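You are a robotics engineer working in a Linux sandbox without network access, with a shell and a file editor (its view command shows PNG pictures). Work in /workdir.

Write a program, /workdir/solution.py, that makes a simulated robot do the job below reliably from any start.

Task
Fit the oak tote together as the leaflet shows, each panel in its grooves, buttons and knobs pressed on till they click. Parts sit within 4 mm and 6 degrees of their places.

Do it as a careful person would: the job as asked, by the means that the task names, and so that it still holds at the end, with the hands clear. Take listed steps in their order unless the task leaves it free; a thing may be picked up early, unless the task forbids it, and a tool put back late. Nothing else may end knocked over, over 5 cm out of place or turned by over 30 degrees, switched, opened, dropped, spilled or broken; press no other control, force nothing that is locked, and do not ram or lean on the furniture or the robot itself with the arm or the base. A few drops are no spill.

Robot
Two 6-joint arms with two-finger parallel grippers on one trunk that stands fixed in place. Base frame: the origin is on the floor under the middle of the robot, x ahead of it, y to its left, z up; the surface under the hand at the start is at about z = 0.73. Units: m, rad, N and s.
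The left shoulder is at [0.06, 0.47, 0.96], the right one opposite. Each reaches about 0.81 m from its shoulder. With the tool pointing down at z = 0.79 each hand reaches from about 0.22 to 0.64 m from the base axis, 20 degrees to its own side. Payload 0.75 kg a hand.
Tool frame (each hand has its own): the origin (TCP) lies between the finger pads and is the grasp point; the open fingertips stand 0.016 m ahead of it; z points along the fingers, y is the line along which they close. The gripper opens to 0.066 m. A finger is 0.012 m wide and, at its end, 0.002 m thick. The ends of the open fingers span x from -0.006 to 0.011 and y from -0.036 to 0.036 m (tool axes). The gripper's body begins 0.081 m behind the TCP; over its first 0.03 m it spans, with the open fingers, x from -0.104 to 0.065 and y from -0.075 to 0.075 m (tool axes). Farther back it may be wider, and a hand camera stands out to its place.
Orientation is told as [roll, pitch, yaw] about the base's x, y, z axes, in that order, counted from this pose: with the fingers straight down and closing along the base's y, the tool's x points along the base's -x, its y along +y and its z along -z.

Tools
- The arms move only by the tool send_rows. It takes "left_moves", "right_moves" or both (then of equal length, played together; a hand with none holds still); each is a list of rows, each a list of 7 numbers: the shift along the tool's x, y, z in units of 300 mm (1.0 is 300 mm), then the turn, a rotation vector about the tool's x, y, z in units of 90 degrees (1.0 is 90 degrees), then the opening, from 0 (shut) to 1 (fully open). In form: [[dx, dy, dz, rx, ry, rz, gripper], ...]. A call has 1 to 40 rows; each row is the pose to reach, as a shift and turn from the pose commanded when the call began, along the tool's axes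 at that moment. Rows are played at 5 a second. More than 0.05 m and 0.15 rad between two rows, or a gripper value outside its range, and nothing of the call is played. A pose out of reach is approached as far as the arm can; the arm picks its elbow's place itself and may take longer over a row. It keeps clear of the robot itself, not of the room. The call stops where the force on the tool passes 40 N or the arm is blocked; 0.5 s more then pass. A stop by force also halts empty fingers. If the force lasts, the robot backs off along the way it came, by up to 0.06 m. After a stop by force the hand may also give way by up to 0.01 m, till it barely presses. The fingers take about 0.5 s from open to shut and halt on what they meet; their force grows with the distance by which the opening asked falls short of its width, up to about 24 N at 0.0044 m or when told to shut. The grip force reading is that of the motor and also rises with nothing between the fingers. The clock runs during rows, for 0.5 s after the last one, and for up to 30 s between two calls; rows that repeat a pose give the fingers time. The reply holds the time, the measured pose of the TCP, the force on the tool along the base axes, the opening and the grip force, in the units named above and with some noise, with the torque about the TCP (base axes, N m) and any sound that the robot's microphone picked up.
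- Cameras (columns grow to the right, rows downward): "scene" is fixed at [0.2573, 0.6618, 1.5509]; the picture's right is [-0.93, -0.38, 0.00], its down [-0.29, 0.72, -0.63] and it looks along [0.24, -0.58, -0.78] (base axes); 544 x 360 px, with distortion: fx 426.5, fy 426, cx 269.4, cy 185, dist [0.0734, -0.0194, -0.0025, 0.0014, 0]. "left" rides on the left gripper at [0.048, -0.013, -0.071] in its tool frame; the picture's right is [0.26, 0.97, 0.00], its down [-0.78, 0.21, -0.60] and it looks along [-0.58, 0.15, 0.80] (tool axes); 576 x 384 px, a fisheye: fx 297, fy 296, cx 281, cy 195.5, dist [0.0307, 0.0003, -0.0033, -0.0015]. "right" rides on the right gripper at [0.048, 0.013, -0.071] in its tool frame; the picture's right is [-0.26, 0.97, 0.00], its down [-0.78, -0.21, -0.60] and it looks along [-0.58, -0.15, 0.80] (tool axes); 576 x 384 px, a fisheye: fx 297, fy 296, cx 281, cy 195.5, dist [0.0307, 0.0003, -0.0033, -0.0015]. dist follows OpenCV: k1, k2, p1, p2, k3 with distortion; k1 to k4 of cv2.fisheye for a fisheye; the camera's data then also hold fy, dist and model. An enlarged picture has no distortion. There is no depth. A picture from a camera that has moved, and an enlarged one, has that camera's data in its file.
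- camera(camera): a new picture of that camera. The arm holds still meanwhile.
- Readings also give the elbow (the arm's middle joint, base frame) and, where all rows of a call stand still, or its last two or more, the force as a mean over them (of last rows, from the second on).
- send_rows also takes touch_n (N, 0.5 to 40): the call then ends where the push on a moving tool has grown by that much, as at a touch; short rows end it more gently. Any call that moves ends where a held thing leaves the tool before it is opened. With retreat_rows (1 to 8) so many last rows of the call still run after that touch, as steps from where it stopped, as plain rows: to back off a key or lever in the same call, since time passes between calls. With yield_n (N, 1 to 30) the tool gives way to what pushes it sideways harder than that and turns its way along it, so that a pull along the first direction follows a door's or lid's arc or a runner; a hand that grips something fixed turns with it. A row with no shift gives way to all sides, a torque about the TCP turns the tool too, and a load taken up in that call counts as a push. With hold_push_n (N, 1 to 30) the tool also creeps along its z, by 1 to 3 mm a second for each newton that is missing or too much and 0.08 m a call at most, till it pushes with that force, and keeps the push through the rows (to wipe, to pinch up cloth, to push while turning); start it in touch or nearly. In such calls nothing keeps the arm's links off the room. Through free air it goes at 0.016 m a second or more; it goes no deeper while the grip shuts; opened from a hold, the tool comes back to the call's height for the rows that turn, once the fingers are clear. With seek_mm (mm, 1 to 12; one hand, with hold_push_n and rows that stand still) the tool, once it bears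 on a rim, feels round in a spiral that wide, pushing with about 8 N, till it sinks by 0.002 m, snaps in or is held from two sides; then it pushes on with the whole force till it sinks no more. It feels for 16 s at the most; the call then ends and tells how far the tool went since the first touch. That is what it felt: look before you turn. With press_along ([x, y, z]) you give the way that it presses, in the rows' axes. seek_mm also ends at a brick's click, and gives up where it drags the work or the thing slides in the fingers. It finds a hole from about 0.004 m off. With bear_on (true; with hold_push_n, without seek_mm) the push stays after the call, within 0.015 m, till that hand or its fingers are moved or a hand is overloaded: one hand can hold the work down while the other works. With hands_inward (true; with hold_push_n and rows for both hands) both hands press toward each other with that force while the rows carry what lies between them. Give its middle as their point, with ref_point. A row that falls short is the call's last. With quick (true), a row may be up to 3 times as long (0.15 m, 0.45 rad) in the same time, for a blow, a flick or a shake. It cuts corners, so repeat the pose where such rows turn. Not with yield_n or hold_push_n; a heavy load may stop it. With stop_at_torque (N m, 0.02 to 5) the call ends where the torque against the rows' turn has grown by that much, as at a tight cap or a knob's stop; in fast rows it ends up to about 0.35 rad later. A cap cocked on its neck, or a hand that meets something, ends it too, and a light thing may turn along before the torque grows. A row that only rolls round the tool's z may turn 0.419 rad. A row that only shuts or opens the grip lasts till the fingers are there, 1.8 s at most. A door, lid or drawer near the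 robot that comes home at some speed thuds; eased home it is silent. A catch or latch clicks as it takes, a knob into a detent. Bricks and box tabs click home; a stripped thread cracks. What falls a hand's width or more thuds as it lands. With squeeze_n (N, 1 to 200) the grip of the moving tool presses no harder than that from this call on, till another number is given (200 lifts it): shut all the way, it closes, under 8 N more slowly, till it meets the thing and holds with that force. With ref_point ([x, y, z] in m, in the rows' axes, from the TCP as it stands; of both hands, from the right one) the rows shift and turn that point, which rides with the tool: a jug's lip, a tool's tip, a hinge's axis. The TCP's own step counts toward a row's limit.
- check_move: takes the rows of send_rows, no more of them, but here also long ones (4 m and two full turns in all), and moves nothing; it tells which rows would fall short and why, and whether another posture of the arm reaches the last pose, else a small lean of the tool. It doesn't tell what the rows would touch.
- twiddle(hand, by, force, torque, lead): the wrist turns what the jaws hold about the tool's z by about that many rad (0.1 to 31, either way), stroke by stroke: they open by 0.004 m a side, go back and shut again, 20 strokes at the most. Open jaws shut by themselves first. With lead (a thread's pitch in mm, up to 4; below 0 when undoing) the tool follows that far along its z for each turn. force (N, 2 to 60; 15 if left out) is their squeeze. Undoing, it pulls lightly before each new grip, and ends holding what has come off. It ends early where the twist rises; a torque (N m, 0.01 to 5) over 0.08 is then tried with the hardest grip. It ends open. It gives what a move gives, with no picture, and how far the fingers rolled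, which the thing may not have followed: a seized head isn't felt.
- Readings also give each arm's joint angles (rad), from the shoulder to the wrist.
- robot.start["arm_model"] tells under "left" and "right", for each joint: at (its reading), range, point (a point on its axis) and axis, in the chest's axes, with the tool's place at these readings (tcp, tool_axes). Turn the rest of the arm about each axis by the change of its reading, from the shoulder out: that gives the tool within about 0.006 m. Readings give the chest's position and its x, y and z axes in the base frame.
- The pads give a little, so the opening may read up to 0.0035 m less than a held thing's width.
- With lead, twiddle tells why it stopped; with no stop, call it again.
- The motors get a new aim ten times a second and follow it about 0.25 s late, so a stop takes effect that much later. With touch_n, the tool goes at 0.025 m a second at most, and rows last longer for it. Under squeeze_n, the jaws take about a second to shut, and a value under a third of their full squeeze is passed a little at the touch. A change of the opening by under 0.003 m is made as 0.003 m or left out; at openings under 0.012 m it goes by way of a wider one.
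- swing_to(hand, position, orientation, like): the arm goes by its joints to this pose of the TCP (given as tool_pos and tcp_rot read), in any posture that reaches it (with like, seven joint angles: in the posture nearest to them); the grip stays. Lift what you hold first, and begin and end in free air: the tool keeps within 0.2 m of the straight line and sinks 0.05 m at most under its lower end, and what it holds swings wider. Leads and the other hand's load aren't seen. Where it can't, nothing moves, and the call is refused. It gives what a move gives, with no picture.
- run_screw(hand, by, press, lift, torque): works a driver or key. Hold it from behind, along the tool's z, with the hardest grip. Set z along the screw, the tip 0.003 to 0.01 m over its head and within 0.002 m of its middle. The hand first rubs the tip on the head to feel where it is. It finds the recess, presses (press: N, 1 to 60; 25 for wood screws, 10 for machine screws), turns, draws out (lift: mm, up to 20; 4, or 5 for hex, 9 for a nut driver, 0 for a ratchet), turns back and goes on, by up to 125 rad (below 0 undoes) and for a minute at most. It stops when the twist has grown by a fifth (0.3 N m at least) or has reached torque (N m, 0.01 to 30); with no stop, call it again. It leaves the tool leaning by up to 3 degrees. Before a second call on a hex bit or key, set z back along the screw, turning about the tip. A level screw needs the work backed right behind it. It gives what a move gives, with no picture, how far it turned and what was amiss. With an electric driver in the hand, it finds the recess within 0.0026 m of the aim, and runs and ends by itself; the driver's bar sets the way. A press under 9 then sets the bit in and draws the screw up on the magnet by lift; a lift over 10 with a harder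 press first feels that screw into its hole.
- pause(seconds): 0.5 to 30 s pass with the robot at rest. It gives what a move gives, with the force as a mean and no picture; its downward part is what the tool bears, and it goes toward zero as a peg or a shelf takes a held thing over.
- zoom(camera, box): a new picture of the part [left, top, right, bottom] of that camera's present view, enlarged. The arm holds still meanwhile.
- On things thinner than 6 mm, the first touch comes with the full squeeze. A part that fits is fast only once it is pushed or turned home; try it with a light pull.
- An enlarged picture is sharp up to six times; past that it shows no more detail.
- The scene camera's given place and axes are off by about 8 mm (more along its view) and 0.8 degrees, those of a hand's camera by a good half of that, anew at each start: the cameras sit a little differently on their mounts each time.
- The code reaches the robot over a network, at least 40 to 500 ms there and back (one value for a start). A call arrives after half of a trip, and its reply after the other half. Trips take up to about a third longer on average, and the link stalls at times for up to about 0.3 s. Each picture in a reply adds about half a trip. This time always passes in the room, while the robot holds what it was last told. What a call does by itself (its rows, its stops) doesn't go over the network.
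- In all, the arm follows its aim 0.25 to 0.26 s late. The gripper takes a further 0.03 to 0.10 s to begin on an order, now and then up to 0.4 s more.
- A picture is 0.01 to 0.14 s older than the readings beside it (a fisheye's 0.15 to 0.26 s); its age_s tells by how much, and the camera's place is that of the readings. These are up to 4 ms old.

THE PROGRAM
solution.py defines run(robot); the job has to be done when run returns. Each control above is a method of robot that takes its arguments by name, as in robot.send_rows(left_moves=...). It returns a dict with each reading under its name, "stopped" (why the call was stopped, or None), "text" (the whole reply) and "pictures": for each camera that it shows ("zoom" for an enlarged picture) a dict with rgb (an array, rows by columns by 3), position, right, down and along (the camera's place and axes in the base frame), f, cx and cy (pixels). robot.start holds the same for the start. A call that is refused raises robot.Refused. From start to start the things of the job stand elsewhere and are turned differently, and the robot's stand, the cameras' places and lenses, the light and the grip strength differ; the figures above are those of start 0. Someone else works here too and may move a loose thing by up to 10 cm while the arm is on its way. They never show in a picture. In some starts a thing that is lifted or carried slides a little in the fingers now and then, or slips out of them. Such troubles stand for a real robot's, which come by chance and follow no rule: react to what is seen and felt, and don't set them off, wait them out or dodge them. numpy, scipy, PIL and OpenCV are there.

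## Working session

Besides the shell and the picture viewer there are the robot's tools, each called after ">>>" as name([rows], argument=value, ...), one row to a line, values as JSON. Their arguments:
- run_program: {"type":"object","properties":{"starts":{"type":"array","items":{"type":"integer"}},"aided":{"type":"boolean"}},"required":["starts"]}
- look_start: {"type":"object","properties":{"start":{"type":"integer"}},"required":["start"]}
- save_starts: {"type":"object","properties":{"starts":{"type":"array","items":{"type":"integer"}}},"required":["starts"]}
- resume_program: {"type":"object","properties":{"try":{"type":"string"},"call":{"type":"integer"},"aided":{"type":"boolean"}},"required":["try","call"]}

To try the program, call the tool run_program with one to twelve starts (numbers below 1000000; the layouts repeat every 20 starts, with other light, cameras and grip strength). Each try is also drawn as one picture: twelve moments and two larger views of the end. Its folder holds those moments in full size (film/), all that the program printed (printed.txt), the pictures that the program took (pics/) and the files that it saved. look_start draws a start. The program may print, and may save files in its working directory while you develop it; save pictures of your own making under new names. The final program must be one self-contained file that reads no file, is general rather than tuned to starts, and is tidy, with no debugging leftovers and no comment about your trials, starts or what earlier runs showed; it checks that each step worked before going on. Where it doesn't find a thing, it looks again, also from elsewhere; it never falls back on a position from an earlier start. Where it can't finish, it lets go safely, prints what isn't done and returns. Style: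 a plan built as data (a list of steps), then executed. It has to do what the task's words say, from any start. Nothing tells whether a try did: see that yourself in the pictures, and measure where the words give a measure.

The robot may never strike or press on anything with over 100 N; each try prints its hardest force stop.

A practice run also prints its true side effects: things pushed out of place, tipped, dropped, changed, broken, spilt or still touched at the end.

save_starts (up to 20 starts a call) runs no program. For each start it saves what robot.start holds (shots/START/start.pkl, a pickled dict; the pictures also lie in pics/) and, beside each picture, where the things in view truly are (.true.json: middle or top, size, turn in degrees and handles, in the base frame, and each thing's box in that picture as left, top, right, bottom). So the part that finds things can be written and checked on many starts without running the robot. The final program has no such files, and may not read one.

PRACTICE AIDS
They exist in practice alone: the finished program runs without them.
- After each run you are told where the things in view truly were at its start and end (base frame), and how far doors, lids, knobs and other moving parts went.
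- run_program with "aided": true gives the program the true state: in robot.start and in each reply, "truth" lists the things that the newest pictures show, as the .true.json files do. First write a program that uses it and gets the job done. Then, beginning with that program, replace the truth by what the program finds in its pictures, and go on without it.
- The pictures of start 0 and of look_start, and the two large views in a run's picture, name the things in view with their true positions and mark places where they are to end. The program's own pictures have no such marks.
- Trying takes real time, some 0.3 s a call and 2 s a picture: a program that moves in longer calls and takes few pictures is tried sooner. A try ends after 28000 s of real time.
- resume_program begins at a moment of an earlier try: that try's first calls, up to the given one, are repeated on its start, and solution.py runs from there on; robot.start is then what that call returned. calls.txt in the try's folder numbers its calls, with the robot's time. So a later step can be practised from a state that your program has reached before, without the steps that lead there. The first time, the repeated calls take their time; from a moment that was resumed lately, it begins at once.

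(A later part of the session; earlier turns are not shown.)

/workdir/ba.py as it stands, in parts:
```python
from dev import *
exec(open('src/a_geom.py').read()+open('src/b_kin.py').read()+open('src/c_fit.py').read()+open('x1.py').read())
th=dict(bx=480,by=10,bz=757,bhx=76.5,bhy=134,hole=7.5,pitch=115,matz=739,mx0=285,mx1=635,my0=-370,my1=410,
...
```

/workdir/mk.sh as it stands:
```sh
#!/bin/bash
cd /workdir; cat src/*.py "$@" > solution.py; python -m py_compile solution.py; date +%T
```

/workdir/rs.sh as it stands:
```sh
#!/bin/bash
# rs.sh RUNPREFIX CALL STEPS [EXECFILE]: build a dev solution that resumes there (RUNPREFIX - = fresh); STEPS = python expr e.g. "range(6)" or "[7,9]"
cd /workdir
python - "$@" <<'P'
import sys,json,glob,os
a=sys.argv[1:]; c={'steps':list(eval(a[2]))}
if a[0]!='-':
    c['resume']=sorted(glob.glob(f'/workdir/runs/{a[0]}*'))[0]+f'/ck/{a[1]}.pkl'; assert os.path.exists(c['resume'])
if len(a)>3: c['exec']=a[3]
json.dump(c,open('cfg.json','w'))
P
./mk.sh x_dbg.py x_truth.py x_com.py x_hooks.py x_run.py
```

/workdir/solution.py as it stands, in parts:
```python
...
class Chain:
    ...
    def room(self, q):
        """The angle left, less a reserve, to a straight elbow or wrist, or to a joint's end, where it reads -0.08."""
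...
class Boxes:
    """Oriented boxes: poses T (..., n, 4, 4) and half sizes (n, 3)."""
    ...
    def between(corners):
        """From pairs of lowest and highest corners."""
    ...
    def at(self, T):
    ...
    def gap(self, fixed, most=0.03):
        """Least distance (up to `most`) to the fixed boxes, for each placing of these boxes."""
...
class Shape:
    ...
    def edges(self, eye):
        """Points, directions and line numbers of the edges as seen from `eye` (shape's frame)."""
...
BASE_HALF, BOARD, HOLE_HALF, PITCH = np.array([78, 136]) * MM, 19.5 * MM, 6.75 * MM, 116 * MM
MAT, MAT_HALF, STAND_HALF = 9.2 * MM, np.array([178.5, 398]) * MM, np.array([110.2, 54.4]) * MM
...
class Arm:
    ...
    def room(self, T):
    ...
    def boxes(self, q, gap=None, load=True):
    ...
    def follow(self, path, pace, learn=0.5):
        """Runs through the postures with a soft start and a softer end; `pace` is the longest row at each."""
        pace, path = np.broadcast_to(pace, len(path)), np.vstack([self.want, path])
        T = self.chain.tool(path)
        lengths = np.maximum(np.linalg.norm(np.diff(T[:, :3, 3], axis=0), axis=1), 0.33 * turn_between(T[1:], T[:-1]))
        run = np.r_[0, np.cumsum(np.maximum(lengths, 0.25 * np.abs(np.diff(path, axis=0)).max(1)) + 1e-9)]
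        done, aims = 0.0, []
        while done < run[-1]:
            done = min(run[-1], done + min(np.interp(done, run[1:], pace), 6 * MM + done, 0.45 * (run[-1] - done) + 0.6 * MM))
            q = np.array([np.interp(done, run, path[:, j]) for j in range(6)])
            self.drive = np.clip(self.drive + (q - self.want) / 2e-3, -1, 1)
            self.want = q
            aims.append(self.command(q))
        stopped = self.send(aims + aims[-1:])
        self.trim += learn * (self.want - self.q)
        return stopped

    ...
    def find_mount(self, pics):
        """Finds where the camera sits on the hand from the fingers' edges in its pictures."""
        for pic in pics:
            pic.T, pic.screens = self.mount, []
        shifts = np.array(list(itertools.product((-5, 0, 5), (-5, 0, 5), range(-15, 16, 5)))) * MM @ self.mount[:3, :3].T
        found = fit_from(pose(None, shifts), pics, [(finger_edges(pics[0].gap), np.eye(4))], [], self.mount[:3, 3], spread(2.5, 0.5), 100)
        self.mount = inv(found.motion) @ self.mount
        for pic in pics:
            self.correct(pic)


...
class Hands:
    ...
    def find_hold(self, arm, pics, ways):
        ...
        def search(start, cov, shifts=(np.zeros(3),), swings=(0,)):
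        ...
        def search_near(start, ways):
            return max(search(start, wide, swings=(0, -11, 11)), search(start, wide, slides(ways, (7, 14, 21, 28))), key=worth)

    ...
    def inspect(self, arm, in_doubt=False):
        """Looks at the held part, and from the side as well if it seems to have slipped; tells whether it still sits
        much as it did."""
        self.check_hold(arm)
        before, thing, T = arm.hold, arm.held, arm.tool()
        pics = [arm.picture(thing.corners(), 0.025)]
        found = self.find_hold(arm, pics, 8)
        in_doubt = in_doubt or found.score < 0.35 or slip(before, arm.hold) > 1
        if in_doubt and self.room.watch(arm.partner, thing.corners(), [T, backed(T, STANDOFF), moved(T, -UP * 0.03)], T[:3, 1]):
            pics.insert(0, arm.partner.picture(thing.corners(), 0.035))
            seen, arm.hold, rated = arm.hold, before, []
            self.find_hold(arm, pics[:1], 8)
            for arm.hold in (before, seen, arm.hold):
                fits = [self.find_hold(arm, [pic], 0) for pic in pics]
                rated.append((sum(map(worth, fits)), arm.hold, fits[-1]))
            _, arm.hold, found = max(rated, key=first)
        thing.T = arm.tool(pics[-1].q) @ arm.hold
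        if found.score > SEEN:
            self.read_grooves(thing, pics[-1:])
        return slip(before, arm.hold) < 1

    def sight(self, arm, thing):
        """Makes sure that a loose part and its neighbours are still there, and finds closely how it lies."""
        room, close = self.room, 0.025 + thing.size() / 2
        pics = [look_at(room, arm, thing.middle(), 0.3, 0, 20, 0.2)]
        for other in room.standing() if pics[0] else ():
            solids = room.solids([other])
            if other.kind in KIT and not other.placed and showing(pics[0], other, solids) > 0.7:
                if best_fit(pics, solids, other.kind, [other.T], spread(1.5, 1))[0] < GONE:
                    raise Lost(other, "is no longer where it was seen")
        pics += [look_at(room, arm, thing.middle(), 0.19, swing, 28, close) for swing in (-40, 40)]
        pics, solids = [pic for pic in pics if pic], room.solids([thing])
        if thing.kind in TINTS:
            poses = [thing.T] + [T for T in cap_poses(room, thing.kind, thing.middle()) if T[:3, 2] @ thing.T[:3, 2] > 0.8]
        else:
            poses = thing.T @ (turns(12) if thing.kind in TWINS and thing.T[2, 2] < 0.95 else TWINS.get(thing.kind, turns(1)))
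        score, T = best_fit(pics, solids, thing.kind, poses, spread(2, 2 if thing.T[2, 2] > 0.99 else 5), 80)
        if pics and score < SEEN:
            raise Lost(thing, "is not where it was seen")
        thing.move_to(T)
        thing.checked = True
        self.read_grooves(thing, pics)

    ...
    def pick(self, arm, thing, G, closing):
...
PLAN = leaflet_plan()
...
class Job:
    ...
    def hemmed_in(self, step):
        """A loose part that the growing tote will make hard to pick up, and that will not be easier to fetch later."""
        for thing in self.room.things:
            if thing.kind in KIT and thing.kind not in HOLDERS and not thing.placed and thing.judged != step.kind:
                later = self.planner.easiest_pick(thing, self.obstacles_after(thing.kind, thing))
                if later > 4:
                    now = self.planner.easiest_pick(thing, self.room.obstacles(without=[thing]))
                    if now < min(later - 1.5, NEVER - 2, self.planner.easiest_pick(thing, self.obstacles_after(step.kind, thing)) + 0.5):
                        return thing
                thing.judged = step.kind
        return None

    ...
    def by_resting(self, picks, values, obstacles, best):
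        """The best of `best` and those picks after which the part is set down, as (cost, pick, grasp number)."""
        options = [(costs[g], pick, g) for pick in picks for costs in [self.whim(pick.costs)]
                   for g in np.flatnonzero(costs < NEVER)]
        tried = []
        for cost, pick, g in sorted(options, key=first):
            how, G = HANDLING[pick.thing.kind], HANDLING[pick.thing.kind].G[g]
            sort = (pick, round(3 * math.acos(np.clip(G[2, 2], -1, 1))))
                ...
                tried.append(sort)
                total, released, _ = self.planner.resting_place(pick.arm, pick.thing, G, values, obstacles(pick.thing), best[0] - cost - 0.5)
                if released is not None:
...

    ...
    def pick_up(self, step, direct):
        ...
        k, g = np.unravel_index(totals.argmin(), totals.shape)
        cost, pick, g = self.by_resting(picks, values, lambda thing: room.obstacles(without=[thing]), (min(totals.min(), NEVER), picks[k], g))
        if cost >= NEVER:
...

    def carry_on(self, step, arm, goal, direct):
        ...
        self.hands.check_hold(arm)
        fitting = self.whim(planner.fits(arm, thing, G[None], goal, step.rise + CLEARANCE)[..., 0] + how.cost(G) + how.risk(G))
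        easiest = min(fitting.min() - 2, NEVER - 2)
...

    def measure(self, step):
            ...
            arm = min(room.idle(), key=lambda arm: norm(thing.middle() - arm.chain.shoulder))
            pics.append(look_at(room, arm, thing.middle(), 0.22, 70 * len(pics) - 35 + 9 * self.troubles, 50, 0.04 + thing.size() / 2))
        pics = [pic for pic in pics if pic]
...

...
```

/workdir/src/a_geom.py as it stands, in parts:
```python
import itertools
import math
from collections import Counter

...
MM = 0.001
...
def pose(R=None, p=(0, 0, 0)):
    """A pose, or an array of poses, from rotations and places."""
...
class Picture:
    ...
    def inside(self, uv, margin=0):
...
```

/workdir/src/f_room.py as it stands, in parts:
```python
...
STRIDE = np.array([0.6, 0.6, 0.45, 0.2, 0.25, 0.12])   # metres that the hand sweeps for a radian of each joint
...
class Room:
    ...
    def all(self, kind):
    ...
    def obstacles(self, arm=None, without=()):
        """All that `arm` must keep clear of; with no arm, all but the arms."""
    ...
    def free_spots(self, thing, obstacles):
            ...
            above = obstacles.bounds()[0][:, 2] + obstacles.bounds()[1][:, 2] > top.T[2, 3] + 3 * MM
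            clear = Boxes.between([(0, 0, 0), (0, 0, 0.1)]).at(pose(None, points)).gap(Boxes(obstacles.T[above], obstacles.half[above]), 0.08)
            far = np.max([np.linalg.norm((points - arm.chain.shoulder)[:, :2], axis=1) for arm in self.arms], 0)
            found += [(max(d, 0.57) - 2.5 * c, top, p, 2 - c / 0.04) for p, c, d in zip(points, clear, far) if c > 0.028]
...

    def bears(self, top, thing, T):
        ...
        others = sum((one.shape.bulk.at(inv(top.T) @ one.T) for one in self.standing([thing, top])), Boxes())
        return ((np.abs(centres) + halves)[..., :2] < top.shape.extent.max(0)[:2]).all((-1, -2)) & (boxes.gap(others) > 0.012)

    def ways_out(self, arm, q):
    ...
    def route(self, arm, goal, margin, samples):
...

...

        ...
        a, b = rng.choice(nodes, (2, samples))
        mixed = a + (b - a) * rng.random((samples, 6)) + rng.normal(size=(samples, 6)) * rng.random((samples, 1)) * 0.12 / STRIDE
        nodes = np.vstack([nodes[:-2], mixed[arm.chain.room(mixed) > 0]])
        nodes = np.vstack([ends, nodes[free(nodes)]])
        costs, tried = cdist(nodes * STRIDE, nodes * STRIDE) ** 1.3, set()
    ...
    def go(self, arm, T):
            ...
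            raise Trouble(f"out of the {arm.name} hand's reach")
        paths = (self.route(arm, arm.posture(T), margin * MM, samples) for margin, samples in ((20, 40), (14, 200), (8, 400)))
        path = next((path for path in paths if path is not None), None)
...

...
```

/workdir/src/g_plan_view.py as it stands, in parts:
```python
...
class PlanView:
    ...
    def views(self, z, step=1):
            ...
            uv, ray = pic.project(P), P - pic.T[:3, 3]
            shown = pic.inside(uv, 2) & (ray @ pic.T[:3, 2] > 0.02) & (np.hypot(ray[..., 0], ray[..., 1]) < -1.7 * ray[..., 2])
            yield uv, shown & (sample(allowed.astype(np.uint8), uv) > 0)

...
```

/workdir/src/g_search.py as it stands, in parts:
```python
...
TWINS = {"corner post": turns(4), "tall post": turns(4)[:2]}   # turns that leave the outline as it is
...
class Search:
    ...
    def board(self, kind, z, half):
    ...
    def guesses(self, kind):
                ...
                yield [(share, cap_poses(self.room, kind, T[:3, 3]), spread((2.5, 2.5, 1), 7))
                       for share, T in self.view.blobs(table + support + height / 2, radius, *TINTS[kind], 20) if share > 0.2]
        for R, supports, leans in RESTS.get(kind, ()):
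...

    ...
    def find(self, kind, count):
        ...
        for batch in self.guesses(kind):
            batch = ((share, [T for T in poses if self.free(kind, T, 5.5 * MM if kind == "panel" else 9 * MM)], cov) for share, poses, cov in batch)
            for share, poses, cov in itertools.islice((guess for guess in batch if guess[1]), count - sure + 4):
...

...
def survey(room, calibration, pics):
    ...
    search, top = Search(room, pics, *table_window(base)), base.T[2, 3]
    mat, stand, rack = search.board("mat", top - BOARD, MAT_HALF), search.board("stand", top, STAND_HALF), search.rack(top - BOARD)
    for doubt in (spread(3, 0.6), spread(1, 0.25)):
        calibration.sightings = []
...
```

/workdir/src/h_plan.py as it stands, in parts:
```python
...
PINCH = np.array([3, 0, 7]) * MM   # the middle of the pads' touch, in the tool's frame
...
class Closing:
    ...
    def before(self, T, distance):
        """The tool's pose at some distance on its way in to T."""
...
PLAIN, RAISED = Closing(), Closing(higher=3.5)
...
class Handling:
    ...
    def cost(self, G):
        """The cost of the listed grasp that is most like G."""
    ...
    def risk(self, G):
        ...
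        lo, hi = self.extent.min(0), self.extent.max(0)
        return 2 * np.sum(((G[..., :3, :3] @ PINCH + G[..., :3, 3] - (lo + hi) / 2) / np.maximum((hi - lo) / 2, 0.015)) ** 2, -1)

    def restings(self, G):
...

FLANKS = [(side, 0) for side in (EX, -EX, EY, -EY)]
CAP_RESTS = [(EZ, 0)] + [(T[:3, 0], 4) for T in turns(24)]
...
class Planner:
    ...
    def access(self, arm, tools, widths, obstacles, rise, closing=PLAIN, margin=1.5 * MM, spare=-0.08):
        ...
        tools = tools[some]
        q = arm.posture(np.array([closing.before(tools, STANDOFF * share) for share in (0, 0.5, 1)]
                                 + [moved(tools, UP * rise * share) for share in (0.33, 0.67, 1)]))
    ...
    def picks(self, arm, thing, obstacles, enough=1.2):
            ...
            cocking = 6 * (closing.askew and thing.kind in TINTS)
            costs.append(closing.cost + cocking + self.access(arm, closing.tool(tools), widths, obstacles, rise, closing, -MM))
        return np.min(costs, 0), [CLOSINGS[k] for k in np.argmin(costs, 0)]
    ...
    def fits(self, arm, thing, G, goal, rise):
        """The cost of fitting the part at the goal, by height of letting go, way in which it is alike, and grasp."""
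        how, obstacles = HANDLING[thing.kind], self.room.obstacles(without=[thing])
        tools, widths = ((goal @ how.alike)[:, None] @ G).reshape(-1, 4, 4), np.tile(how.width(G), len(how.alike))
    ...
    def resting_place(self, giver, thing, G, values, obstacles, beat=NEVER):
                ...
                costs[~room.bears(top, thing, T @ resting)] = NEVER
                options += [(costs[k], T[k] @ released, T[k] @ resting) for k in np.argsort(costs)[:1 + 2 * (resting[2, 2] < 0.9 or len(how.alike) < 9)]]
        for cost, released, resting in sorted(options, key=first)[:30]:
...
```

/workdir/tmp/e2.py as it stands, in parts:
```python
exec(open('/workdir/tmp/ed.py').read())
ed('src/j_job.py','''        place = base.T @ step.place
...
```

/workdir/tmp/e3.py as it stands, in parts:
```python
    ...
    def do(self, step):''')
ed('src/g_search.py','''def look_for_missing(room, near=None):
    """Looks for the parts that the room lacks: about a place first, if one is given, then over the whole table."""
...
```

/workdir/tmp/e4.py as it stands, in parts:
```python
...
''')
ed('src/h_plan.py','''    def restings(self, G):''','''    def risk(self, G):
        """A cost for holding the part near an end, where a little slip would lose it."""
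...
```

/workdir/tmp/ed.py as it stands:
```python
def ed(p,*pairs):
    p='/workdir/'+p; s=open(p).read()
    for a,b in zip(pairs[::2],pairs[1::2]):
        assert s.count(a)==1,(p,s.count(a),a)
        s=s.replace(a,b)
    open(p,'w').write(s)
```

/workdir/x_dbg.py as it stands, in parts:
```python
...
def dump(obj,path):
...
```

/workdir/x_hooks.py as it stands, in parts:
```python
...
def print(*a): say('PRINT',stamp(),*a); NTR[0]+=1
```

```bash
cd /workdir; cp solution.py tmp/before.py; python - <<'EOF'
import re
# (file, line, text before which to break)
cuts=[('d_kit',127,'for side in'),('e_arm',104,'0.45 * (run'),('e_arm',117,'for share in'),('e_arm',219,'self.mount[:3, 3], spread'),
('f_room',81,'Boxes(obstacles.T'),('f_room',95,'boxes.gap(others)'),('f_room',120,None),('f_room',150,'for margin'),('g_plan_view',48,None),
('g_search',113,'if share > 0.2'),('g_search',134,'for share, poses, cov in batch'),('h_plan',77,None),('h_plan',144,'drops='),('h_plan',184,'rise, closing, -MM'),
('h_plan',230,'for k in np.argsort'),('i_hands',60,'search(start, wide, slides'),('i_hands',81,'[T, backed'),('i_hands',108,'else TWINS'),
('j_job',248,'self.planner.easiest_pick'),('j_job',268,'obstacles(pick.thing)'),('j_job',282,'1.2 - 2'),('j_job',319,'(min(totals.min()'),('j_job',328,'+ how.cost(G)'),
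('j_job',333,'self.room.obstacles'),('j_job',359,'0.04 + thing.size')]
by={}
for f,n,t in cuts: by.setdefault(f,[]).append((n,t))
for f,l in by.items():
    p=f'src/{f}.py'; L=open(p).read().split('\n')
    for n,t in sorted(l,reverse=True):
        s=L[n-1]
        if t is None or f=='f_room' and n in (81,95): continue
        k=s.index(t); st=[]
        for i,c in enumerate(s[:k]):
            if c in '([{': st.append(i)
            elif c in ')]}': st.pop()
        ind=st[-1]+1 if st else L[n-2].index('[(')+1
        L[n-1]=s[:k].rstrip()+'\n'+' '*ind+s[k:]
    open(p,'w').write('\n'.join(L))
EOF
./mk.sh; python - <<'EOF'
import ast
print(ast.dump(ast.parse(open('solution.py').read()))==ast.dump(ast.parse(open('tmp/before.py').read())))
exec(open('/workdir/tmp/ed.py').read())
ed('src/f_room.py','''            clear = Boxes.between([(0, 0, 0), (0, 0, 0.1)]).at(pose(None, points)).gap(Boxes(obstacles.T[above], obstacles.half[above]), 0.08)
''','''            uprights = Boxes.between([(0, 0, 0), (0, 0, 0.1)]).at(pose(None, points))
            clear = uprights.gap(Boxes(obstacles.T[above], obstacles.half[above]), 0.08)
''','''        return ((np.abs(centres) + halves)[..., :2] < top.shape.extent.max(0)[:2]).all((-1, -2)) & (boxes.gap(others) > 0.012)
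''','''        within = ((np.abs(centres) + halves)[..., :2] < top.shape.extent.max(0)[:2]).all((-1, -2))
        return within & (boxes.gap(others) > 0.012)
''','''        mixed = a + (b - a) * rng.random((samples, 6)) + rng.normal(size=(samples, 6)) * rng.random((samples, 1)) * 0.12 / STRIDE
''','''        mixed = a + (b - a) * rng.random((samples, 6))
        mixed += rng.normal(size=(samples, 6)) * rng.random((samples, 1)) * 0.12 / STRIDE
''')
ed('src/g_plan_view.py','''            shown = pic.inside(uv, 2) & (ray @ pic.T[:3, 2] > 0.02) & (np.hypot(ray[..., 0], ray[..., 1]) < -1.7 * ray[..., 2])
''','''            steep = np.hypot(ray[..., 0], ray[..., 1]) < -1.7 * ray[..., 2]
            shown = pic.inside(uv, 2) & (ray @ pic.T[:3, 2] > 0.02) & steep
''')
ed('src/g_search.py','''    mat, stand, rack = search.board("mat", top - BOARD, MAT_HALF), search.board("stand", top, STAND_HALF), search.rack(top - BOARD)
''','''    mat, stand = search.board("mat", top - BOARD, MAT_HALF), search.board("stand", top, STAND_HALF)
    rack = search.rack(top - BOARD)
''')
ed('src/h_plan.py','''        return 2 * np.sum(((G[..., :3, :3] @ PINCH + G[..., :3, 3] - (lo + hi) / 2) / np.maximum((hi - lo) / 2, 0.015)) ** 2, -1)
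''','''        off_middle = G[..., :3, :3] @ PINCH + G[..., :3, 3] - (lo + hi) / 2
        return 2 * np.sum((off_middle / np.maximum((hi - lo) / 2, 0.015)) ** 2, -1)
''')
ed('src/a_geom.py','''import itertools
import math
''','''"""Fits the oak tote together with two soft-jointed arms.

The hand cameras calibrate the arms on the base board and find the parts by their edges. PLAN lists the parts in the
leaflet's order. Job.do picks each one up, passes it on or sets it down where that eases the reach, steers it into its
hole, grooves or pin by sight, presses buttons and knobs till they click, and measures the result before going on.
"""
import itertools
import math
''')
EOF
./mk.sh; awk 'length>125 {print FILENAME":"FNR": "$0}' src/*.py; diff tmp/before.py solution.py | grep '^>' | sed -n 6,70p
```

```text
10:48:24
True
10:48:24
> """
>     fingers = (Boxes.between(FINGER_BOXES * (1, side, 1)).at(pose(None, np.multiply.outer(gap, side * EY / 2)))
>                for side in (1, -1))
>             done = min(run[-1], done + min(np.interp(done, run[1:], pace), 6 * MM + done,
>                                            0.45 * (run[-1] - done) + 0.6 * MM))
>             out += [blend(last, T, share)
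>                     for share in shares(max(norm((T - last)[:3, 3]) / 0.008, turn_between(T, last) / 0.04))]
>         found = fit_from(pose(None, shifts), pics, [(finger_edges(pics[0].gap), np.eye(4))], [],
>                          self.mount[:3, 3], spread(2.5, 0.5), 100)
>             uprights = Boxes.between([(0, 0, 0), (0, 0, 0.1)]).at(pose(None, points))
>             clear = uprights.gap(Boxes(obstacles.T[above], obstacles.half[above]), 0.08)
>         within = ((np.abs(centres) + halves)[..., :2] < top.shape.extent.max(0)[:2]).all((-1, -2))
>         return within & (boxes.gap(others) > 0.012)
>         mixed = a + (b - a) * rng.random((samples, 6))
>         mixed += rng.normal(size=(samples, 6)) * rng.random((samples, 1)) * 0.12 / STRIDE
>         paths = (self.route(arm, arm.posture(T), margin * MM, samples)
>                  for margin, samples in ((20, 40), (14, 200), (8, 400)))
>             steep = np.hypot(ray[..., 0], ray[..., 1]) < -1.7 * ray[..., 2]
>             shown = pic.inside(uv, 2) & (ray @ pic.T[:3, 2] > 0.02) & steep
>                        for share, T in self.view.blobs(table + support + height / 2, radius, *TINTS[kind], 20)
>                        if share > 0.2]
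>             batch = ((share, [T for T in poses if self.free(kind, T, 5.5 * MM if kind == "panel" else 9 * MM)], cov)
>                      for share, poses, cov in batch)
>     mat, stand = search.board("mat", top - BOARD, MAT_HALF), search.board("stand", top, STAND_HALF)
>     rack = search.rack(top - BOARD)
>         off_middle = G[..., :3, :3] @ PINCH + G[..., :3, 3] - (lo + hi) / 2
>         return 2 * np.sum((off_middle / np.maximum((hi - lo) / 2, 0.015)) ** 2, -1)
>     "panel": Handling("panel", panel_grasps(), 45, turns(2), [(EZ, 40), (-EZ, 40), (EX, 60), (-EX, 60)],
>                       drops=(0, 12, 24, 34, 44, 52, 59)),
>             costs.append(closing.cost + cocking + self.access(arm, closing.tool(tools), widths, obstacles,
>                                                               rise, closing, -MM))
>                 options += [(costs[k], T[k] @ released, T[k] @ resting)
>                             for k in np.argsort(costs)[:1 + 2 * (resting[2, 2] < 0.9 or len(how.alike) < 9)]]
>             return max(search(start, wide, swings=(0, -11, 11)),
>                        search(start, wide, slides(ways, (7, 14, 21, 28))), key=worth)
>         if in_doubt and self.room.watch(arm.partner, thing.corners(),
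>                                         [T, backed(T, STANDOFF), moved(T, -UP * 0.03)], T[:3, 1]):
>             poses = thing.T @ (turns(12) if thing.kind in TWINS and thing.T[2, 2] < 0.95
>                                else TWINS.get(thing.kind, turns(1)))
>                     if now < min(later - 1.5, NEVER - 2,
>                                  self.planner.easiest_pick(thing, self.obstacles_after(step.kind, thing)) + 0.5):
>                 total, released, _ = self.planner.resting_place(pick.arm, pick.thing, G, values,
>                                                                 obstacles(pick.thing), best[0] - cost - 0.5)
>         return [Pick(thing, arm, *self.planner.picks(arm, thing, self.room.obstacles(without=[thing]),
>                                                      1.2 - 2 * self.troubles))
>         cost, pick, g = self.by_resting(picks, values, lambda thing: room.obstacles(without=[thing]),
>                                         (min(totals.min(), NEVER), picks[k], g))
>         fitting = self.whim(planner.fits(arm, thing, G[None], goal, step.rise + CLEARANCE)[..., 0]
>                             + how.cost(G) + how.risk(G))
>             cost, released, resting = planner.resting_place(arm, thing, G, values,
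>                                                             self.room.obstacles(without=[thing]), easiest)
>             pics.append(look_at(room, arm, thing.middle(), 0.22, 70 * len(pics) - 35 + 9 * self.troubles, 50,
>                                 0.04 + thing.size() / 2))
```

```bash
cd /workdir; cp solution.py bak/solution_plain_041.py; ls runs/034_start82 | head -20; grep -c snap runs/034_start82/calls.txt; tail -3 runs/034_start82/calls.txt | cut -c1-200; ls runs/034_start82/pics | tail -3; df -h /workdir | tail -1; du -sh runs
```

```text
calls.txt
film
film.png
pics
printed.txt
solution.py
0
903 1833.5 s zoom
904 1839.2 s send_rows
905 1844.0 s send_rows
964_zoom.png
965_zoom.json
965_zoom.png
/dev/vda        252G   40G   42G  49% /
38G	runs
```

>>> run_program(starts=[130,131,132,133,134,135,136,137,138,139])

```text
start 130: the program ran to its end; ended at 2177 s after 1073 calls; force stops 0; side effects: none; picture: runs/041_start130/film.png
truly, at the start (base frame, m): corner post middle [0.295, 0.052, 0.787], turned 51.0 degrees; corner post middle [0.606, 0.035, 0.787], turned 112.0 degrees; corner post middle [0.702, 0.26, 0.743], turned -49.0 degrees; corner post middle [0.327, 0.296, 0.787], turned -22.0 degrees; tall post middle [0.52, 0.125, 0.835], turned -90.0 degrees; tall post middle [0.52, 0.191, 0.835], turned -90.0 degrees; ply panel middle [0.335, -0.33, 0.778], turned -90.0 degrees; ply panel middle [0.381, -0.33, 0.778], turned -90.0 degrees; ply panel middle [0.427, -0.33, 0.778], turned -90.0 degrees; ply panel middle [0.473, -0.33, 0.778], turned -90.0 degrees; ply panel middle [0.519, -0.33, 0.778], turned -90.0 degrees; ply panel middle [0.565, -0.33, 0.778], turned -90.0 degrees; carrying bar middle [0.318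, -0.101, 0.749], turned 118.0 degrees; red button middle [0.581, 0.251, 0.748], turned -165.0 degrees; red button middle [0.434, 0.296, 0.748], turned -132.0 degrees; red button middle [0.27, 0.219, 0.744], turned 134.0 degrees
truly, at the end (base frame, m): corner post middle [0.538, 0.026, 0.791], turned 179.0 degrees; corner post middle [0.422, 0.026, 0.791], turned -90.0 degrees; corner post middle [0.538, -0.207, 0.791], turned 90.0 degrees; tall post middle [0.422, -0.09, 0.835], turned -90.0 degrees; tall post middle [0.538, -0.091, 0.835], turned -90.0 degrees; ply panel middle [0.48, -0.207, 0.794], turned 0.0 degrees; ply panel middle [0.48, 0.026, 0.794], turned 180.0 degrees; ply panel middle [0.538, -0.033, 0.794], turned -90.0 degrees; ply panel middle [0.421, -0.149, 0.794], turned 90.0 degrees; ply panel middle [0.538, -0.149, 0.794], turned -90.0 degrees; ply panel middle [0.422, -0.032, 0.794], turned -90.0 degrees; carrying bar middle [0.479, -0.09, 0.909], turned 0.0 degrees; red button middle [0.421, -0.207, 0.84], turned -169.0 degrees; red button middle [0.422, 0.026, 0.84], turned -119.0 degrees; red button middle [0.538, 0.026, 0.84], turned -103.0 degrees; red button middle [0.538, -0.207, 0.84], turned -144.0 degrees
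near tall post: the tall post has slipped in the fingers
The tote is fitted together.

start 131: the program ran to its end; ended at 2410 s after 1033 calls; force stops 0; side effects: none; picture: runs/041_start131/film.png
truly, at the start (base frame, m): corner post middle [0.308, 0.007, 0.787], turned -101.0 degrees; corner post middle [0.431, 0.19, 0.787], turned -3.0 degrees; corner post middle [0.595, 0.07, 0.787], turned -124.0 degrees; corner post middle [0.38, 0.423, 0.778], turned -122.0 degrees; tall post middle [0.52, 0.225, 0.835], turned -90.0 degrees; tall post middle [0.52, 0.291, 0.835], turned -90.0 degrees; ply panel middle [0.335, -0.23, 0.778], turned -90.0 degrees; ply panel middle [0.381, -0.23, 0.778], turned -90.0 degrees; ply panel middle [0.427, -0.23, 0.778], turned -90.0 degrees; ply panel middle [0.473, -0.23, 0.778], turned -90.0 degrees; ply panel middle [0.519, -0.23, 0.778], turned -90.0 degrees; ply panel middle [0.565, -0.23, 0.778], turned -90.0 degrees; carrying bar middle [0.254, -0.174, 0.743], turned 87.0 degrees; red button middle [0.462, 0.427, 0.739], turned -177.0 degrees; red button middle [0.646, 0.33, 0.746], turned -142.0 degrees; red button middle [0.341, 0.155, 0.748], turned 84.0 degrees
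truly, at the end (base frame, m): corner post middle [0.538, 0.126, 0.791], turned 180.0 degrees; corner post middle [0.538, -0.106, 0.791], turned 88.0 degrees; corner post middle [0.422, -0.106, 0.791], turned 0.0 degrees; corner post middle [0.422, 0.126, 0.791], turned -90.0 degrees; tall post middle [0.422, 0.009, 0.835], turned -90.0 degrees; tall post middle [0.538, 0.01, 0.835], turned -91.0 degrees; ply panel middle [0.48, -0.106, 0.794], turned 0.0 degrees; ply panel middle [0.479, 0.126, 0.794], turned 0.0 degrees; ply panel middle [0.538, -0.049, 0.794], turned 90.0 degrees; ply panel middle [0.538, 0.068, 0.794], turned -90.0 degrees; ply panel middle [0.421, 0.068, 0.794], turned -90.0 degrees; ply panel middle [0.422, -0.049, 0.794], turned -90.0 degrees; carrying bar middle [0.479, 0.009, 0.909], turned 0.0 degrees; red button middle [0.422, -0.106, 0.84], turned 180.0 degrees; red button middle [0.538, -0.106, 0.84], turned 83.0 degrees; red button middle [0.538, 0.126, 0.84], turned 68.0 degrees
The tote is fitted together.

start 132: the program ran to its end; ended at 2270 s after 1020 calls; force stops 0; side effects: none; picture: runs/041_start132/film.png
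truly, at the start (base frame, m): corner post middle [0.415, 0.393, 0.748], turned 11.0 degrees; corner post middle [0.452, 0.329, 0.752], turned 142.0 degrees; corner post middle [0.636, -0.028, 0.787], turned 1.0 degrees; corner post middle [0.638, 0.178, 0.787], turned 128.0 degrees; tall post middle [0.57, 0.175, 0.835], turned -90.0 degrees; tall post middle [0.57, 0.241, 0.835], turned -90.0 degrees; ply panel middle [0.385, -0.28, 0.778], turned -90.0 degrees; ply panel middle [0.431, -0.28, 0.778], turned -90.0 degrees; ply panel middle [0.477, -0.28, 0.778], turned -90.0 degrees; ply panel middle [0.523, -0.28, 0.778], turned -90.0 degrees; ply panel middle [0.569, -0.28, 0.778], turned -90.0 degrees; ply panel middle [0.615, -0.28, 0.778], turned -90.0 degrees; carrying bar middle [0.415, 0.066, 0.749], turned -82.0 degrees; red button middle [0.677, 0.238, 0.748], turned -3.0 degrees; red button middle [0.317, 0.063, 0.744], turned 27.0 degrees; red button middle [0.484, 0.28, 0.748], turned -4.0 degrees
truly, at the end (base frame, m): corner post middle [0.472, 0.076, 0.791], turned -89.0 degrees; corner post middle [0.471, -0.156, 0.791], turned 1.0 degrees; corner post middle [0.587, -0.156, 0.791], turned 90.0 degrees; corner post middle [0.588, 0.076, 0.791], turned 179.0 degrees; tall post middle [0.587, -0.04, 0.835], turned 90.0 degrees; tall post middle [0.471, -0.04, 0.835], turned -91.0 degrees; ply panel middle [0.587, -0.099, 0.794], turned -90.0 degrees; ply panel middle [0.588, 0.018, 0.794], turned -90.0 degrees; ply panel middle [0.471, 0.019, 0.794], turned -90.0 degrees; ply panel middle [0.529, 0.076, 0.794], turned 0.0 degrees; ply panel middle [0.471, -0.099, 0.794], turned -90.0 degrees; ply panel middle [0.529, -0.157, 0.794], turned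 180.0 degrees; carrying bar middle [0.53, -0.04, 0.909], turned 0.0 degrees; red button middle [0.471, -0.156, 0.84], turned 148.0 degrees; red button middle [0.588, 0.076, 0.84], turned 142.0 degrees; red button middle [0.472, 0.076, 0.84], turned -51.0 degrees
bar: the bar is not where it was seen
near knob: no grasp brings a knob to its place
near knob: no grasp brings a knob to its place
near knob: no grasp brings a knob to its place
near knob: no grasp brings a knob to its place
near knob: no grasp brings a knob to its place
near knob: no grasp brings a knob to its place
near knob: no grasp brings a knob to its place
near knob: no grasp brings a knob to its place
near knob: no grasp brings a knob to its place
near knob: no grasp brings a knob to its place
Stopped: Trouble('the near knob failed too often'). Not done: near knob

start 133: the program ran to its end; ended at 2151 s after 1058 calls; force stops 0; side effects: none; picture: runs/041_start133/film.png
truly, at the start (base frame, m): corner post middle [0.436, 0.357, 0.787], turned 163.0 degrees; corner post middle [0.567, 0.304, 0.787], turned 62.0 degrees; corner post middle [0.619, 0.334, 0.787], turned -8.0 degrees; corner post middle [0.62, 0.015, 0.787], turned -62.0 degrees; tall post middle [0.52, 0.225, 0.835], turned -90.0 degrees; tall post middle [0.52, 0.291, 0.835], turned -90.0 degrees; ply panel middle [0.335, -0.23, 0.778], turned -90.0 degrees; ply panel middle [0.381, -0.23, 0.778], turned -90.0 degrees; ply panel middle [0.427, -0.23, 0.778], turned -90.0 degrees; ply panel middle [0.473, -0.23, 0.778], turned -90.0 degrees; ply panel middle [0.519, -0.23, 0.778], turned -90.0 degrees; ply panel middle [0.565, -0.23, 0.778], turned -90.0 degrees; carrying bar middle [0.325,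 0.117, 0.749], turned -121.0 degrees; red button middle [0.289, 0.339, 0.748], turned -121.0 degrees; red button middle [0.37, 0.426, 0.739], turned -22.0 degrees; red button middle [0.258, 0.237, 0.739], turned 1.0 degrees
truly, at the end (base frame, m): corner post middle [0.538, 0.126, 0.791], turned -178.0 degrees; corner post middle [0.422, 0.126, 0.791], turned -91.0 degrees; corner post middle [0.422, -0.106, 0.791], turned 0.0 degrees; corner post middle [0.538, -0.106, 0.791], turned 90.0 degrees; tall post middle [0.422, 0.01, 0.835], turned -90.0 degrees; tall post middle [0.538, 0.01, 0.835], turned -90.0 degrees; ply panel middle [0.422, -0.048, 0.794], turned 90.0 degrees; ply panel middle [0.48, -0.106, 0.794], turned -1.0 degrees; ply panel middle [0.48, 0.125, 0.794], turned 0.0 degrees; ply panel middle [0.421, 0.069, 0.794], turned -90.0 degrees; ply panel middle [0.538, 0.068, 0.794], turned -90.0 degrees; ply panel middle [0.537, -0.049, 0.794], turned -90.0 degrees; carrying bar middle [0.479, 0.009, 0.909], turned -180.0 degrees; red button middle [0.422, 0.126, 0.84], turned -165.0 degrees; red button middle [0.538, 0.126, 0.84], turned -157.0 degrees; red button middle [0.422, -0.106, 0.84], turned 120.0 degrees
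far right button: the button is not where it was seen
The tote is fitted together.

start 134: the program ran to its end; ended at 2152 s after 1101 calls; force stops 0; side effects: none; picture: runs/041_start134/film.png
truly, at the start (base frame, m): corner post middle [0.485, 0.332, 0.787], turned 103.0 degrees; corner post middle [0.683, 0.207, 0.747], turned -73.0 degrees; corner post middle [0.306, 0.312, 0.787], turned 78.0 degrees; corner post middle [0.349, 0.082, 0.787], turned -26.0 degrees; tall post middle [0.52, 0.225, 0.835], turned -90.0 degrees; tall post middle [0.52, 0.291, 0.835], turned -90.0 degrees; ply panel middle [0.335, -0.23, 0.778], turned -90.0 degrees; ply panel middle [0.381, -0.23, 0.778], turned -90.0 degrees; ply panel middle [0.427, -0.23, 0.778], turned -90.0 degrees; ply panel middle [0.473, -0.23, 0.778], turned -90.0 degrees; ply panel middle [0.519, -0.23, 0.778], turned -90.0 degrees; ply panel middle [0.565, -0.23, 0.778], turned -90.0 degrees; carrying bar middle [0.297, -0.028, 0.749], turned -79.0 degrees; red button middle [0.606, 0.386, 0.748], turned -141.0 degrees; red button middle [0.592, 0.089, 0.748], turned 173.0 degrees; red button middle [0.588, 0.235, 0.748], turned -65.0 degrees
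truly, at the end (base frame, m): corner post middle [0.533, -0.122, 0.791], turned 90.0 degrees; corner post middle [0.417, -0.121, 0.791], turned -1.0 degrees; corner post middle [0.535, 0.11, 0.791], turned 179.0 degrees; corner post middle [0.419, 0.111, 0.791], turned -91.0 degrees; tall post middle [0.418, -0.005, 0.835], turned -90.0 degrees; tall post middle [0.534, -0.006, 0.835], turned -90.0 degrees; ply panel middle [0.475, -0.121, 0.794], turned -1.0 degrees; ply panel middle [0.477, 0.111, 0.794], turned -1.0 degrees; ply panel middle [0.533, -0.064, 0.794], turned -90.0 degrees; ply panel middle [0.534, 0.053, 0.794], turned -91.0 degrees; ply panel middle [0.419, 0.054, 0.794], turned -90.0 degrees; ply panel middle [0.417, -0.063, 0.794], turned -91.0 degrees; carrying bar middle [0.476, -0.006, 0.909], turned 180.0 degrees; red button middle [0.535, 0.11, 0.84], turned 158.0 degrees; red button middle [0.533, -0.122, 0.84], turned -12.0 degrees; red button middle [0.417, -0.121, 0.84], turned -137.0 degrees
near tall post: the tall post has slipped in the fingers
near tall post: the tall post has slipped in the fingers
The tote is fitted together.

start 135: the program ran to its end; ended at 1983 s after 983 calls; force stops 0; side effects: none; picture: runs/041_start135/film.png
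truly, at the start (base frame, m): corner post middle [0.34, -0.071, 0.787], turned -83.0 degrees; corner post middle [0.405, 0.376, 0.787], turned 133.0 degrees; corner post middle [0.346, 0.378, 0.787], turned -74.0 degrees; corner post middle [0.326, 0.166, 0.787], turned 76.0 degrees; tall post middle [0.52, 0.225, 0.835], turned -90.0 degrees; tall post middle [0.52, 0.291, 0.835], turned -90.0 degrees; ply panel middle [0.335, -0.23, 0.778], turned -90.0 degrees; ply panel middle [0.381, -0.23, 0.778], turned -90.0 degrees; ply panel middle [0.427, -0.23, 0.778], turned -90.0 degrees; ply panel middle [0.473, -0.23, 0.778], turned -90.0 degrees; ply panel middle [0.519, -0.23, 0.778], turned -90.0 degrees; ply panel middle [0.565, -0.23, 0.778], turned -90.0 degrees; carrying bar middle [0.32, 0.03, 0.749], turned -82.0 degrees; red button middle [0.577, 0.416, 0.746], turned -24.0 degrees; red button middle [0.273, 0.274, 0.745], turned -76.0 degrees; red button middle [0.514, 0.417, 0.745], turned 111.0 degrees
truly, at the end (base frame, m): corner post middle [0.538, -0.106, 0.791], turned 90.0 degrees; corner post middle [0.537, 0.126, 0.791], turned -180.0 degrees; corner post middle [0.422, -0.106, 0.791], turned 0.0 degrees; corner post middle [0.422, 0.126, 0.791], turned -89.0 degrees; tall post middle [0.421, 0.01, 0.835], turned -89.0 degrees; tall post middle [0.537, 0.01, 0.835], turned -90.0 degrees; ply panel middle [0.479, -0.106, 0.794], turned -180.0 degrees; ply panel middle [0.479, 0.127, 0.794], turned 0.0 degrees; ply panel middle [0.537, 0.069, 0.794], turned -90.0 degrees; ply panel middle [0.422, -0.049, 0.794], turned 90.0 degrees; ply panel middle [0.422, 0.069, 0.794], turned -90.0 degrees; carrying bar middle [0.479, 0.009, 0.909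], turned -180.0 degrees; red button middle [0.538, -0.106, 0.84], turned -122.0 degrees; red button middle [0.422, -0.106, 0.84], turned 97.0 degrees; red button middle [0.537, 0.126, 0.84], turned -23.0 degrees; red button middle [0.422, 0.126, 0.84], turned 54.0 degrees
right end panel: the panel has slipped in the fingers
far right button: the button is no longer where it was seen
The tote is fitted together.

start 136: the program ran to its end; ended at 1955 s after 976 calls; force stops 0; side effects: none; picture: runs/041_start136/film.png
truly, at the start (base frame, m): corner post middle [0.551, 0.249, 0.787], turned 60.0 degrees; corner post middle [0.453, 0.234, 0.752], turned -179.0 degrees; corner post middle [0.288, 0.181, 0.787], turned 74.0 degrees; corner post middle [0.446, 0.009, 0.767], turned 90.0 degrees; tall post middle [0.52, 0.075, 0.835], turned -90.0 degrees; tall post middle [0.52, 0.141, 0.835], turned -90.0 degrees; ply panel middle [0.335, -0.38, 0.778], turned -90.0 degrees; ply panel middle [0.381, -0.38, 0.778], turned -90.0 degrees; ply panel middle [0.427, -0.38, 0.778], turned -90.0 degrees; ply panel middle [0.473, -0.38, 0.778], turned -90.0 degrees; ply panel middle [0.519, -0.38, 0.778], turned -90.0 degrees; ply panel middle [0.565, -0.38, 0.778], turned -90.0 degrees; carrying bar middle [0.358, -0.14, 0.749], turned -92.0 degrees; red button middle [0.649, 0.082, 0.745], turned 75.0 degrees; red button middle [0.603, 0.027, 0.748], turned -180.0 degrees; red button middle [0.593, 0.138, 0.748], turned -150.0 degrees
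truly, at the end (base frame, m): corner post middle [0.422, -0.024, 0.791], turned -91.0 degrees; corner post middle [0.422, -0.256, 0.791], turned 0.0 degrees; corner post middle [0.538, -0.257, 0.791], turned 90.0 degrees; corner post middle [0.538, -0.024, 0.791], turned -180.0 degrees; tall post middle [0.538, -0.14, 0.835], turned -89.0 degrees; tall post middle [0.422, -0.14, 0.835], turned -90.0 degrees; ply panel middle [0.422, -0.199, 0.794], turned 90.0 degrees; ply panel middle [0.48, -0.024, 0.794], turned 0.0 degrees; ply panel middle [0.48, -0.256, 0.794], turned 0.0 degrees; ply panel middle [0.422, -0.083, 0.794], turned -90.0 degrees; ply panel middle [0.538, -0.199, 0.794], turned -90.0 degrees; ply panel middle [0.538, -0.082, 0.794], turned 90.0 degrees; carrying bar middle [0.48, -0.14, 0.909], turned -180.0 degrees; red button middle [0.422, -0.256, 0.84], turned -55.0 degrees; red button middle [0.422, -0.024, 0.84], turned -167.0 degrees; red button middle [0.538, -0.257, 0.84], turned -32.0 degrees
The tote is fitted together.

start 137: the program ran to its end; ended at 2365 s after 1186 calls; force stops 0; side effects: none; picture: runs/041_start137/film.png
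truly, at the start (base frame, m): corner post middle [0.638, 0.24, 0.787], turned 94.0 degrees; corner post middle [0.319, 0.345, 0.778], turned 113.0 degrees; corner post middle [0.663, 0.043, 0.787], turned -29.0 degrees; corner post middle [0.704, 0.304, 0.778], turned 30.0 degrees; tall post middle [0.57, 0.275, 0.835], turned -90.0 degrees; tall post middle [0.57, 0.341, 0.835], turned -90.0 degrees; ply panel middle [0.385, -0.18, 0.778], turned -90.0 degrees; ply panel middle [0.431, -0.18, 0.778], turned -90.0 degrees; ply panel middle [0.477, -0.18, 0.778], turned -90.0 degrees; ply panel middle [0.523, -0.18, 0.778], turned -90.0 degrees; ply panel middle [0.569, -0.18, 0.778], turned -90.0 degrees; ply panel middle [0.615, -0.18, 0.778], turned -90.0 degrees; carrying bar middle [0.39, -0.022, 0.749], turned 65.0 degrees; red button middle [0.531, 0.427, 0.748], turned -36.0 degrees; red button middle [0.402, 0.193, 0.748], turned -116.0 degrees; red button middle [0.321, 0.461, 0.744], turned 157.0 degrees
truly, at the end (base frame, m): corner post middle [0.472, 0.176, 0.791], turned -91.0 degrees; corner post middle [0.588, -0.056, 0.791], turned 90.0 degrees; corner post middle [0.588, 0.176, 0.791], turned 178.0 degrees; corner post middle [0.472, -0.056, 0.791], turned 0.0 degrees; tall post middle [0.588, 0.06, 0.835], turned -91.0 degrees; tall post middle [0.472, 0.06, 0.835], turned -90.0 degrees; ply panel middle [0.588, 0.118, 0.794], turned -90.0 degrees; ply panel middle [0.588, 0.002, 0.794], turned -90.0 degrees; ply panel middle [0.472, 0.119, 0.794], turned -90.0 degrees; ply panel middle [0.472, 0.002, 0.794], turned -90.0 degrees; ply panel middle [0.53, 0.176, 0.794], turned -180.0 degrees; ply panel middle [0.529, -0.056, 0.794], turned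 180.0 degrees; carrying bar middle [0.529, 0.06, 0.909], turned -180.0 degrees; red button middle [0.472, 0.176, 0.84], turned 67.0 degrees; red button middle [0.472, -0.056, 0.84], turned -75.0 degrees; red button middle [0.588, 0.176, 0.84], turned -86.0 degrees
bar: the bar has slipped in the fingers
far knob: the knob is not where it was seen
The tote is fitted together.

start 138: the program ran to its end; ended at 1906 s after 953 calls; force stops 0; side effects: none; picture: runs/041_start138/film.png
truly, at the start (base frame, m): corner post middle [0.47, 0.156, 0.787], turned 103.0 degrees; corner post middle [0.467, 0.228, 0.778], turned 99.0 degrees; corner post middle [0.309, -0.248, 0.787], turned -39.0 degrees; corner post middle [0.542, -0.021, 0.787], turned 13.0 degrees; tall post middle [0.52, 0.025, 0.835], turned -90.0 degrees; tall post middle [0.52, 0.091, 0.835], turned -90.0 degrees; ply panel middle [0.335, -0.43, 0.778], turned -90.0 degrees; ply panel middle [0.381, -0.43, 0.778], turned -90.0 degrees; ply panel middle [0.427, -0.43, 0.778], turned -90.0 degrees; ply panel middle [0.473, -0.43, 0.778], turned -90.0 degrees; ply panel middle [0.519, -0.43, 0.778], turned -90.0 degrees; ply panel middle [0.565, -0.43, 0.778], turned -90.0 degrees; carrying bar middle [0.304, -0.106, 0.749], turned 118.0 degrees; red button middle [0.573, 0.061, 0.748], turned -149.0 degrees; red button middle [0.623, 0.138, 0.748], turned -71.0 degrees; red button middle [0.273, 0.187, 0.745], turned -164.0 degrees
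truly, at the end (base frame, m): corner post middle [0.422, -0.306, 0.791], turned 0.0 degrees; corner post middle [0.422, -0.074, 0.791], turned -90.0 degrees; corner post middle [0.538, -0.074, 0.791], turned -179.0 degrees; corner post middle [0.537, -0.306, 0.791], turned 90.0 degrees; tall post middle [0.538, -0.19, 0.835], turned -91.0 degrees; tall post middle [0.422, -0.19, 0.835], turned -90.0 degrees; ply panel middle [0.479, -0.306, 0.794], turned 0.0 degrees; ply panel middle [0.421, -0.249, 0.794], turned 90.0 degrees; ply panel middle [0.48, -0.074, 0.794], turned 0.0 degrees; ply panel middle [0.537, -0.249, 0.794], turned -90.0 degrees; ply panel middle [0.422, -0.131, 0.794], turned -90.0 degrees; ply panel middle [0.538, -0.132, 0.794], turned -90.0 degrees; carrying bar middle [0.479, -0.19, 0.909], turned -179.0 degrees; red button middle [0.422, -0.306, 0.84], turned -82.0 degrees; red button middle [0.422, -0.074, 0.84], turned -73.0 degrees; red button middle [0.538, -0.074, 0.84], turned -44.0 degrees
The tote is fitted together.

start 139: the program ran to its end; ended at 2341 s after 1058 calls; force stops 0; side effects: none; picture: runs/041_start139/film.png
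truly, at the start (base frame, m): corner post middle [0.633, 0.285, 0.787], turned -86.0 degrees; corner post middle [0.331, -0.032, 0.787], turned -175.0 degrees; corner post middle [0.657, 0.138, 0.787], turned 110.0 degrees; corner post middle [0.618, 0.084, 0.787], turned -143.0 degrees; tall post middle [0.57, 0.125, 0.835], turned -90.0 degrees; tall post middle [0.57, 0.191, 0.835], turned -90.0 degrees; ply panel middle [0.385, -0.33, 0.778], turned -90.0 degrees; ply panel middle [0.431, -0.33, 0.778], turned -90.0 degrees; ply panel middle [0.477, -0.33, 0.778], turned -90.0 degrees; ply panel middle [0.523, -0.33, 0.778], turned -90.0 degrees; ply panel middle [0.569, -0.33, 0.778], turned -90.0 degrees; ply panel middle [0.615, -0.33, 0.778], turned -90.0 degrees; carrying bar middle [0.321, 0.132, 0.747], turned 100.0 degrees; red button middle [0.481, 0.321, 0.744], turned 108.0 degrees; red button middle [0.416, 0.269, 0.748], turned 97.0 degrees; red button middle [0.567, 0.318, 0.745], turned 81.0 degrees
truly, at the end (base frame, m): corner post middle [0.588, -0.206, 0.791], turned 91.0 degrees; corner post middle [0.588, 0.026, 0.791], turned -179.0 degrees; corner post middle [0.472, -0.206, 0.791], turned 0.0 degrees; corner post middle [0.472, 0.026, 0.791], turned -90.0 degrees; tall post middle [0.588, -0.09, 0.835], turned 90.0 degrees; tall post middle [0.472, -0.09, 0.835], turned -89.0 degrees; ply panel middle [0.472, -0.149, 0.794], turned -90.0 degrees; ply panel middle [0.531, 0.026, 0.794], turned 180.0 degrees; ply panel middle [0.529, -0.206, 0.794], turned 0.0 degrees; ply panel middle [0.588, -0.031, 0.794], turned 90.0 degrees; ply panel middle [0.588, -0.149, 0.794], turned -91.0 degrees; ply panel middle [0.472, -0.032, 0.794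], turned -90.0 degrees; carrying bar middle [0.53, -0.091, 0.909], turned 0.0 degrees; red button middle [0.588, 0.026, 0.84], turned -33.0 degrees; red button middle [0.472, -0.206, 0.84], turned 176.0 degrees; red button middle [0.472, 0.026, 0.84], turned -69.0 degrees
near right button: the right hand did not get hold of the button
The tote is fitted together.
```

```bash
cd /workdir; for d in runs/02[5-9]_* runs/03[0-5]_*; do rm -rf $d/pics $d/looks; done; du -sh runs
./rs.sh - 0 "range(19)"
```

```text
23G	runs
11:30:07
```

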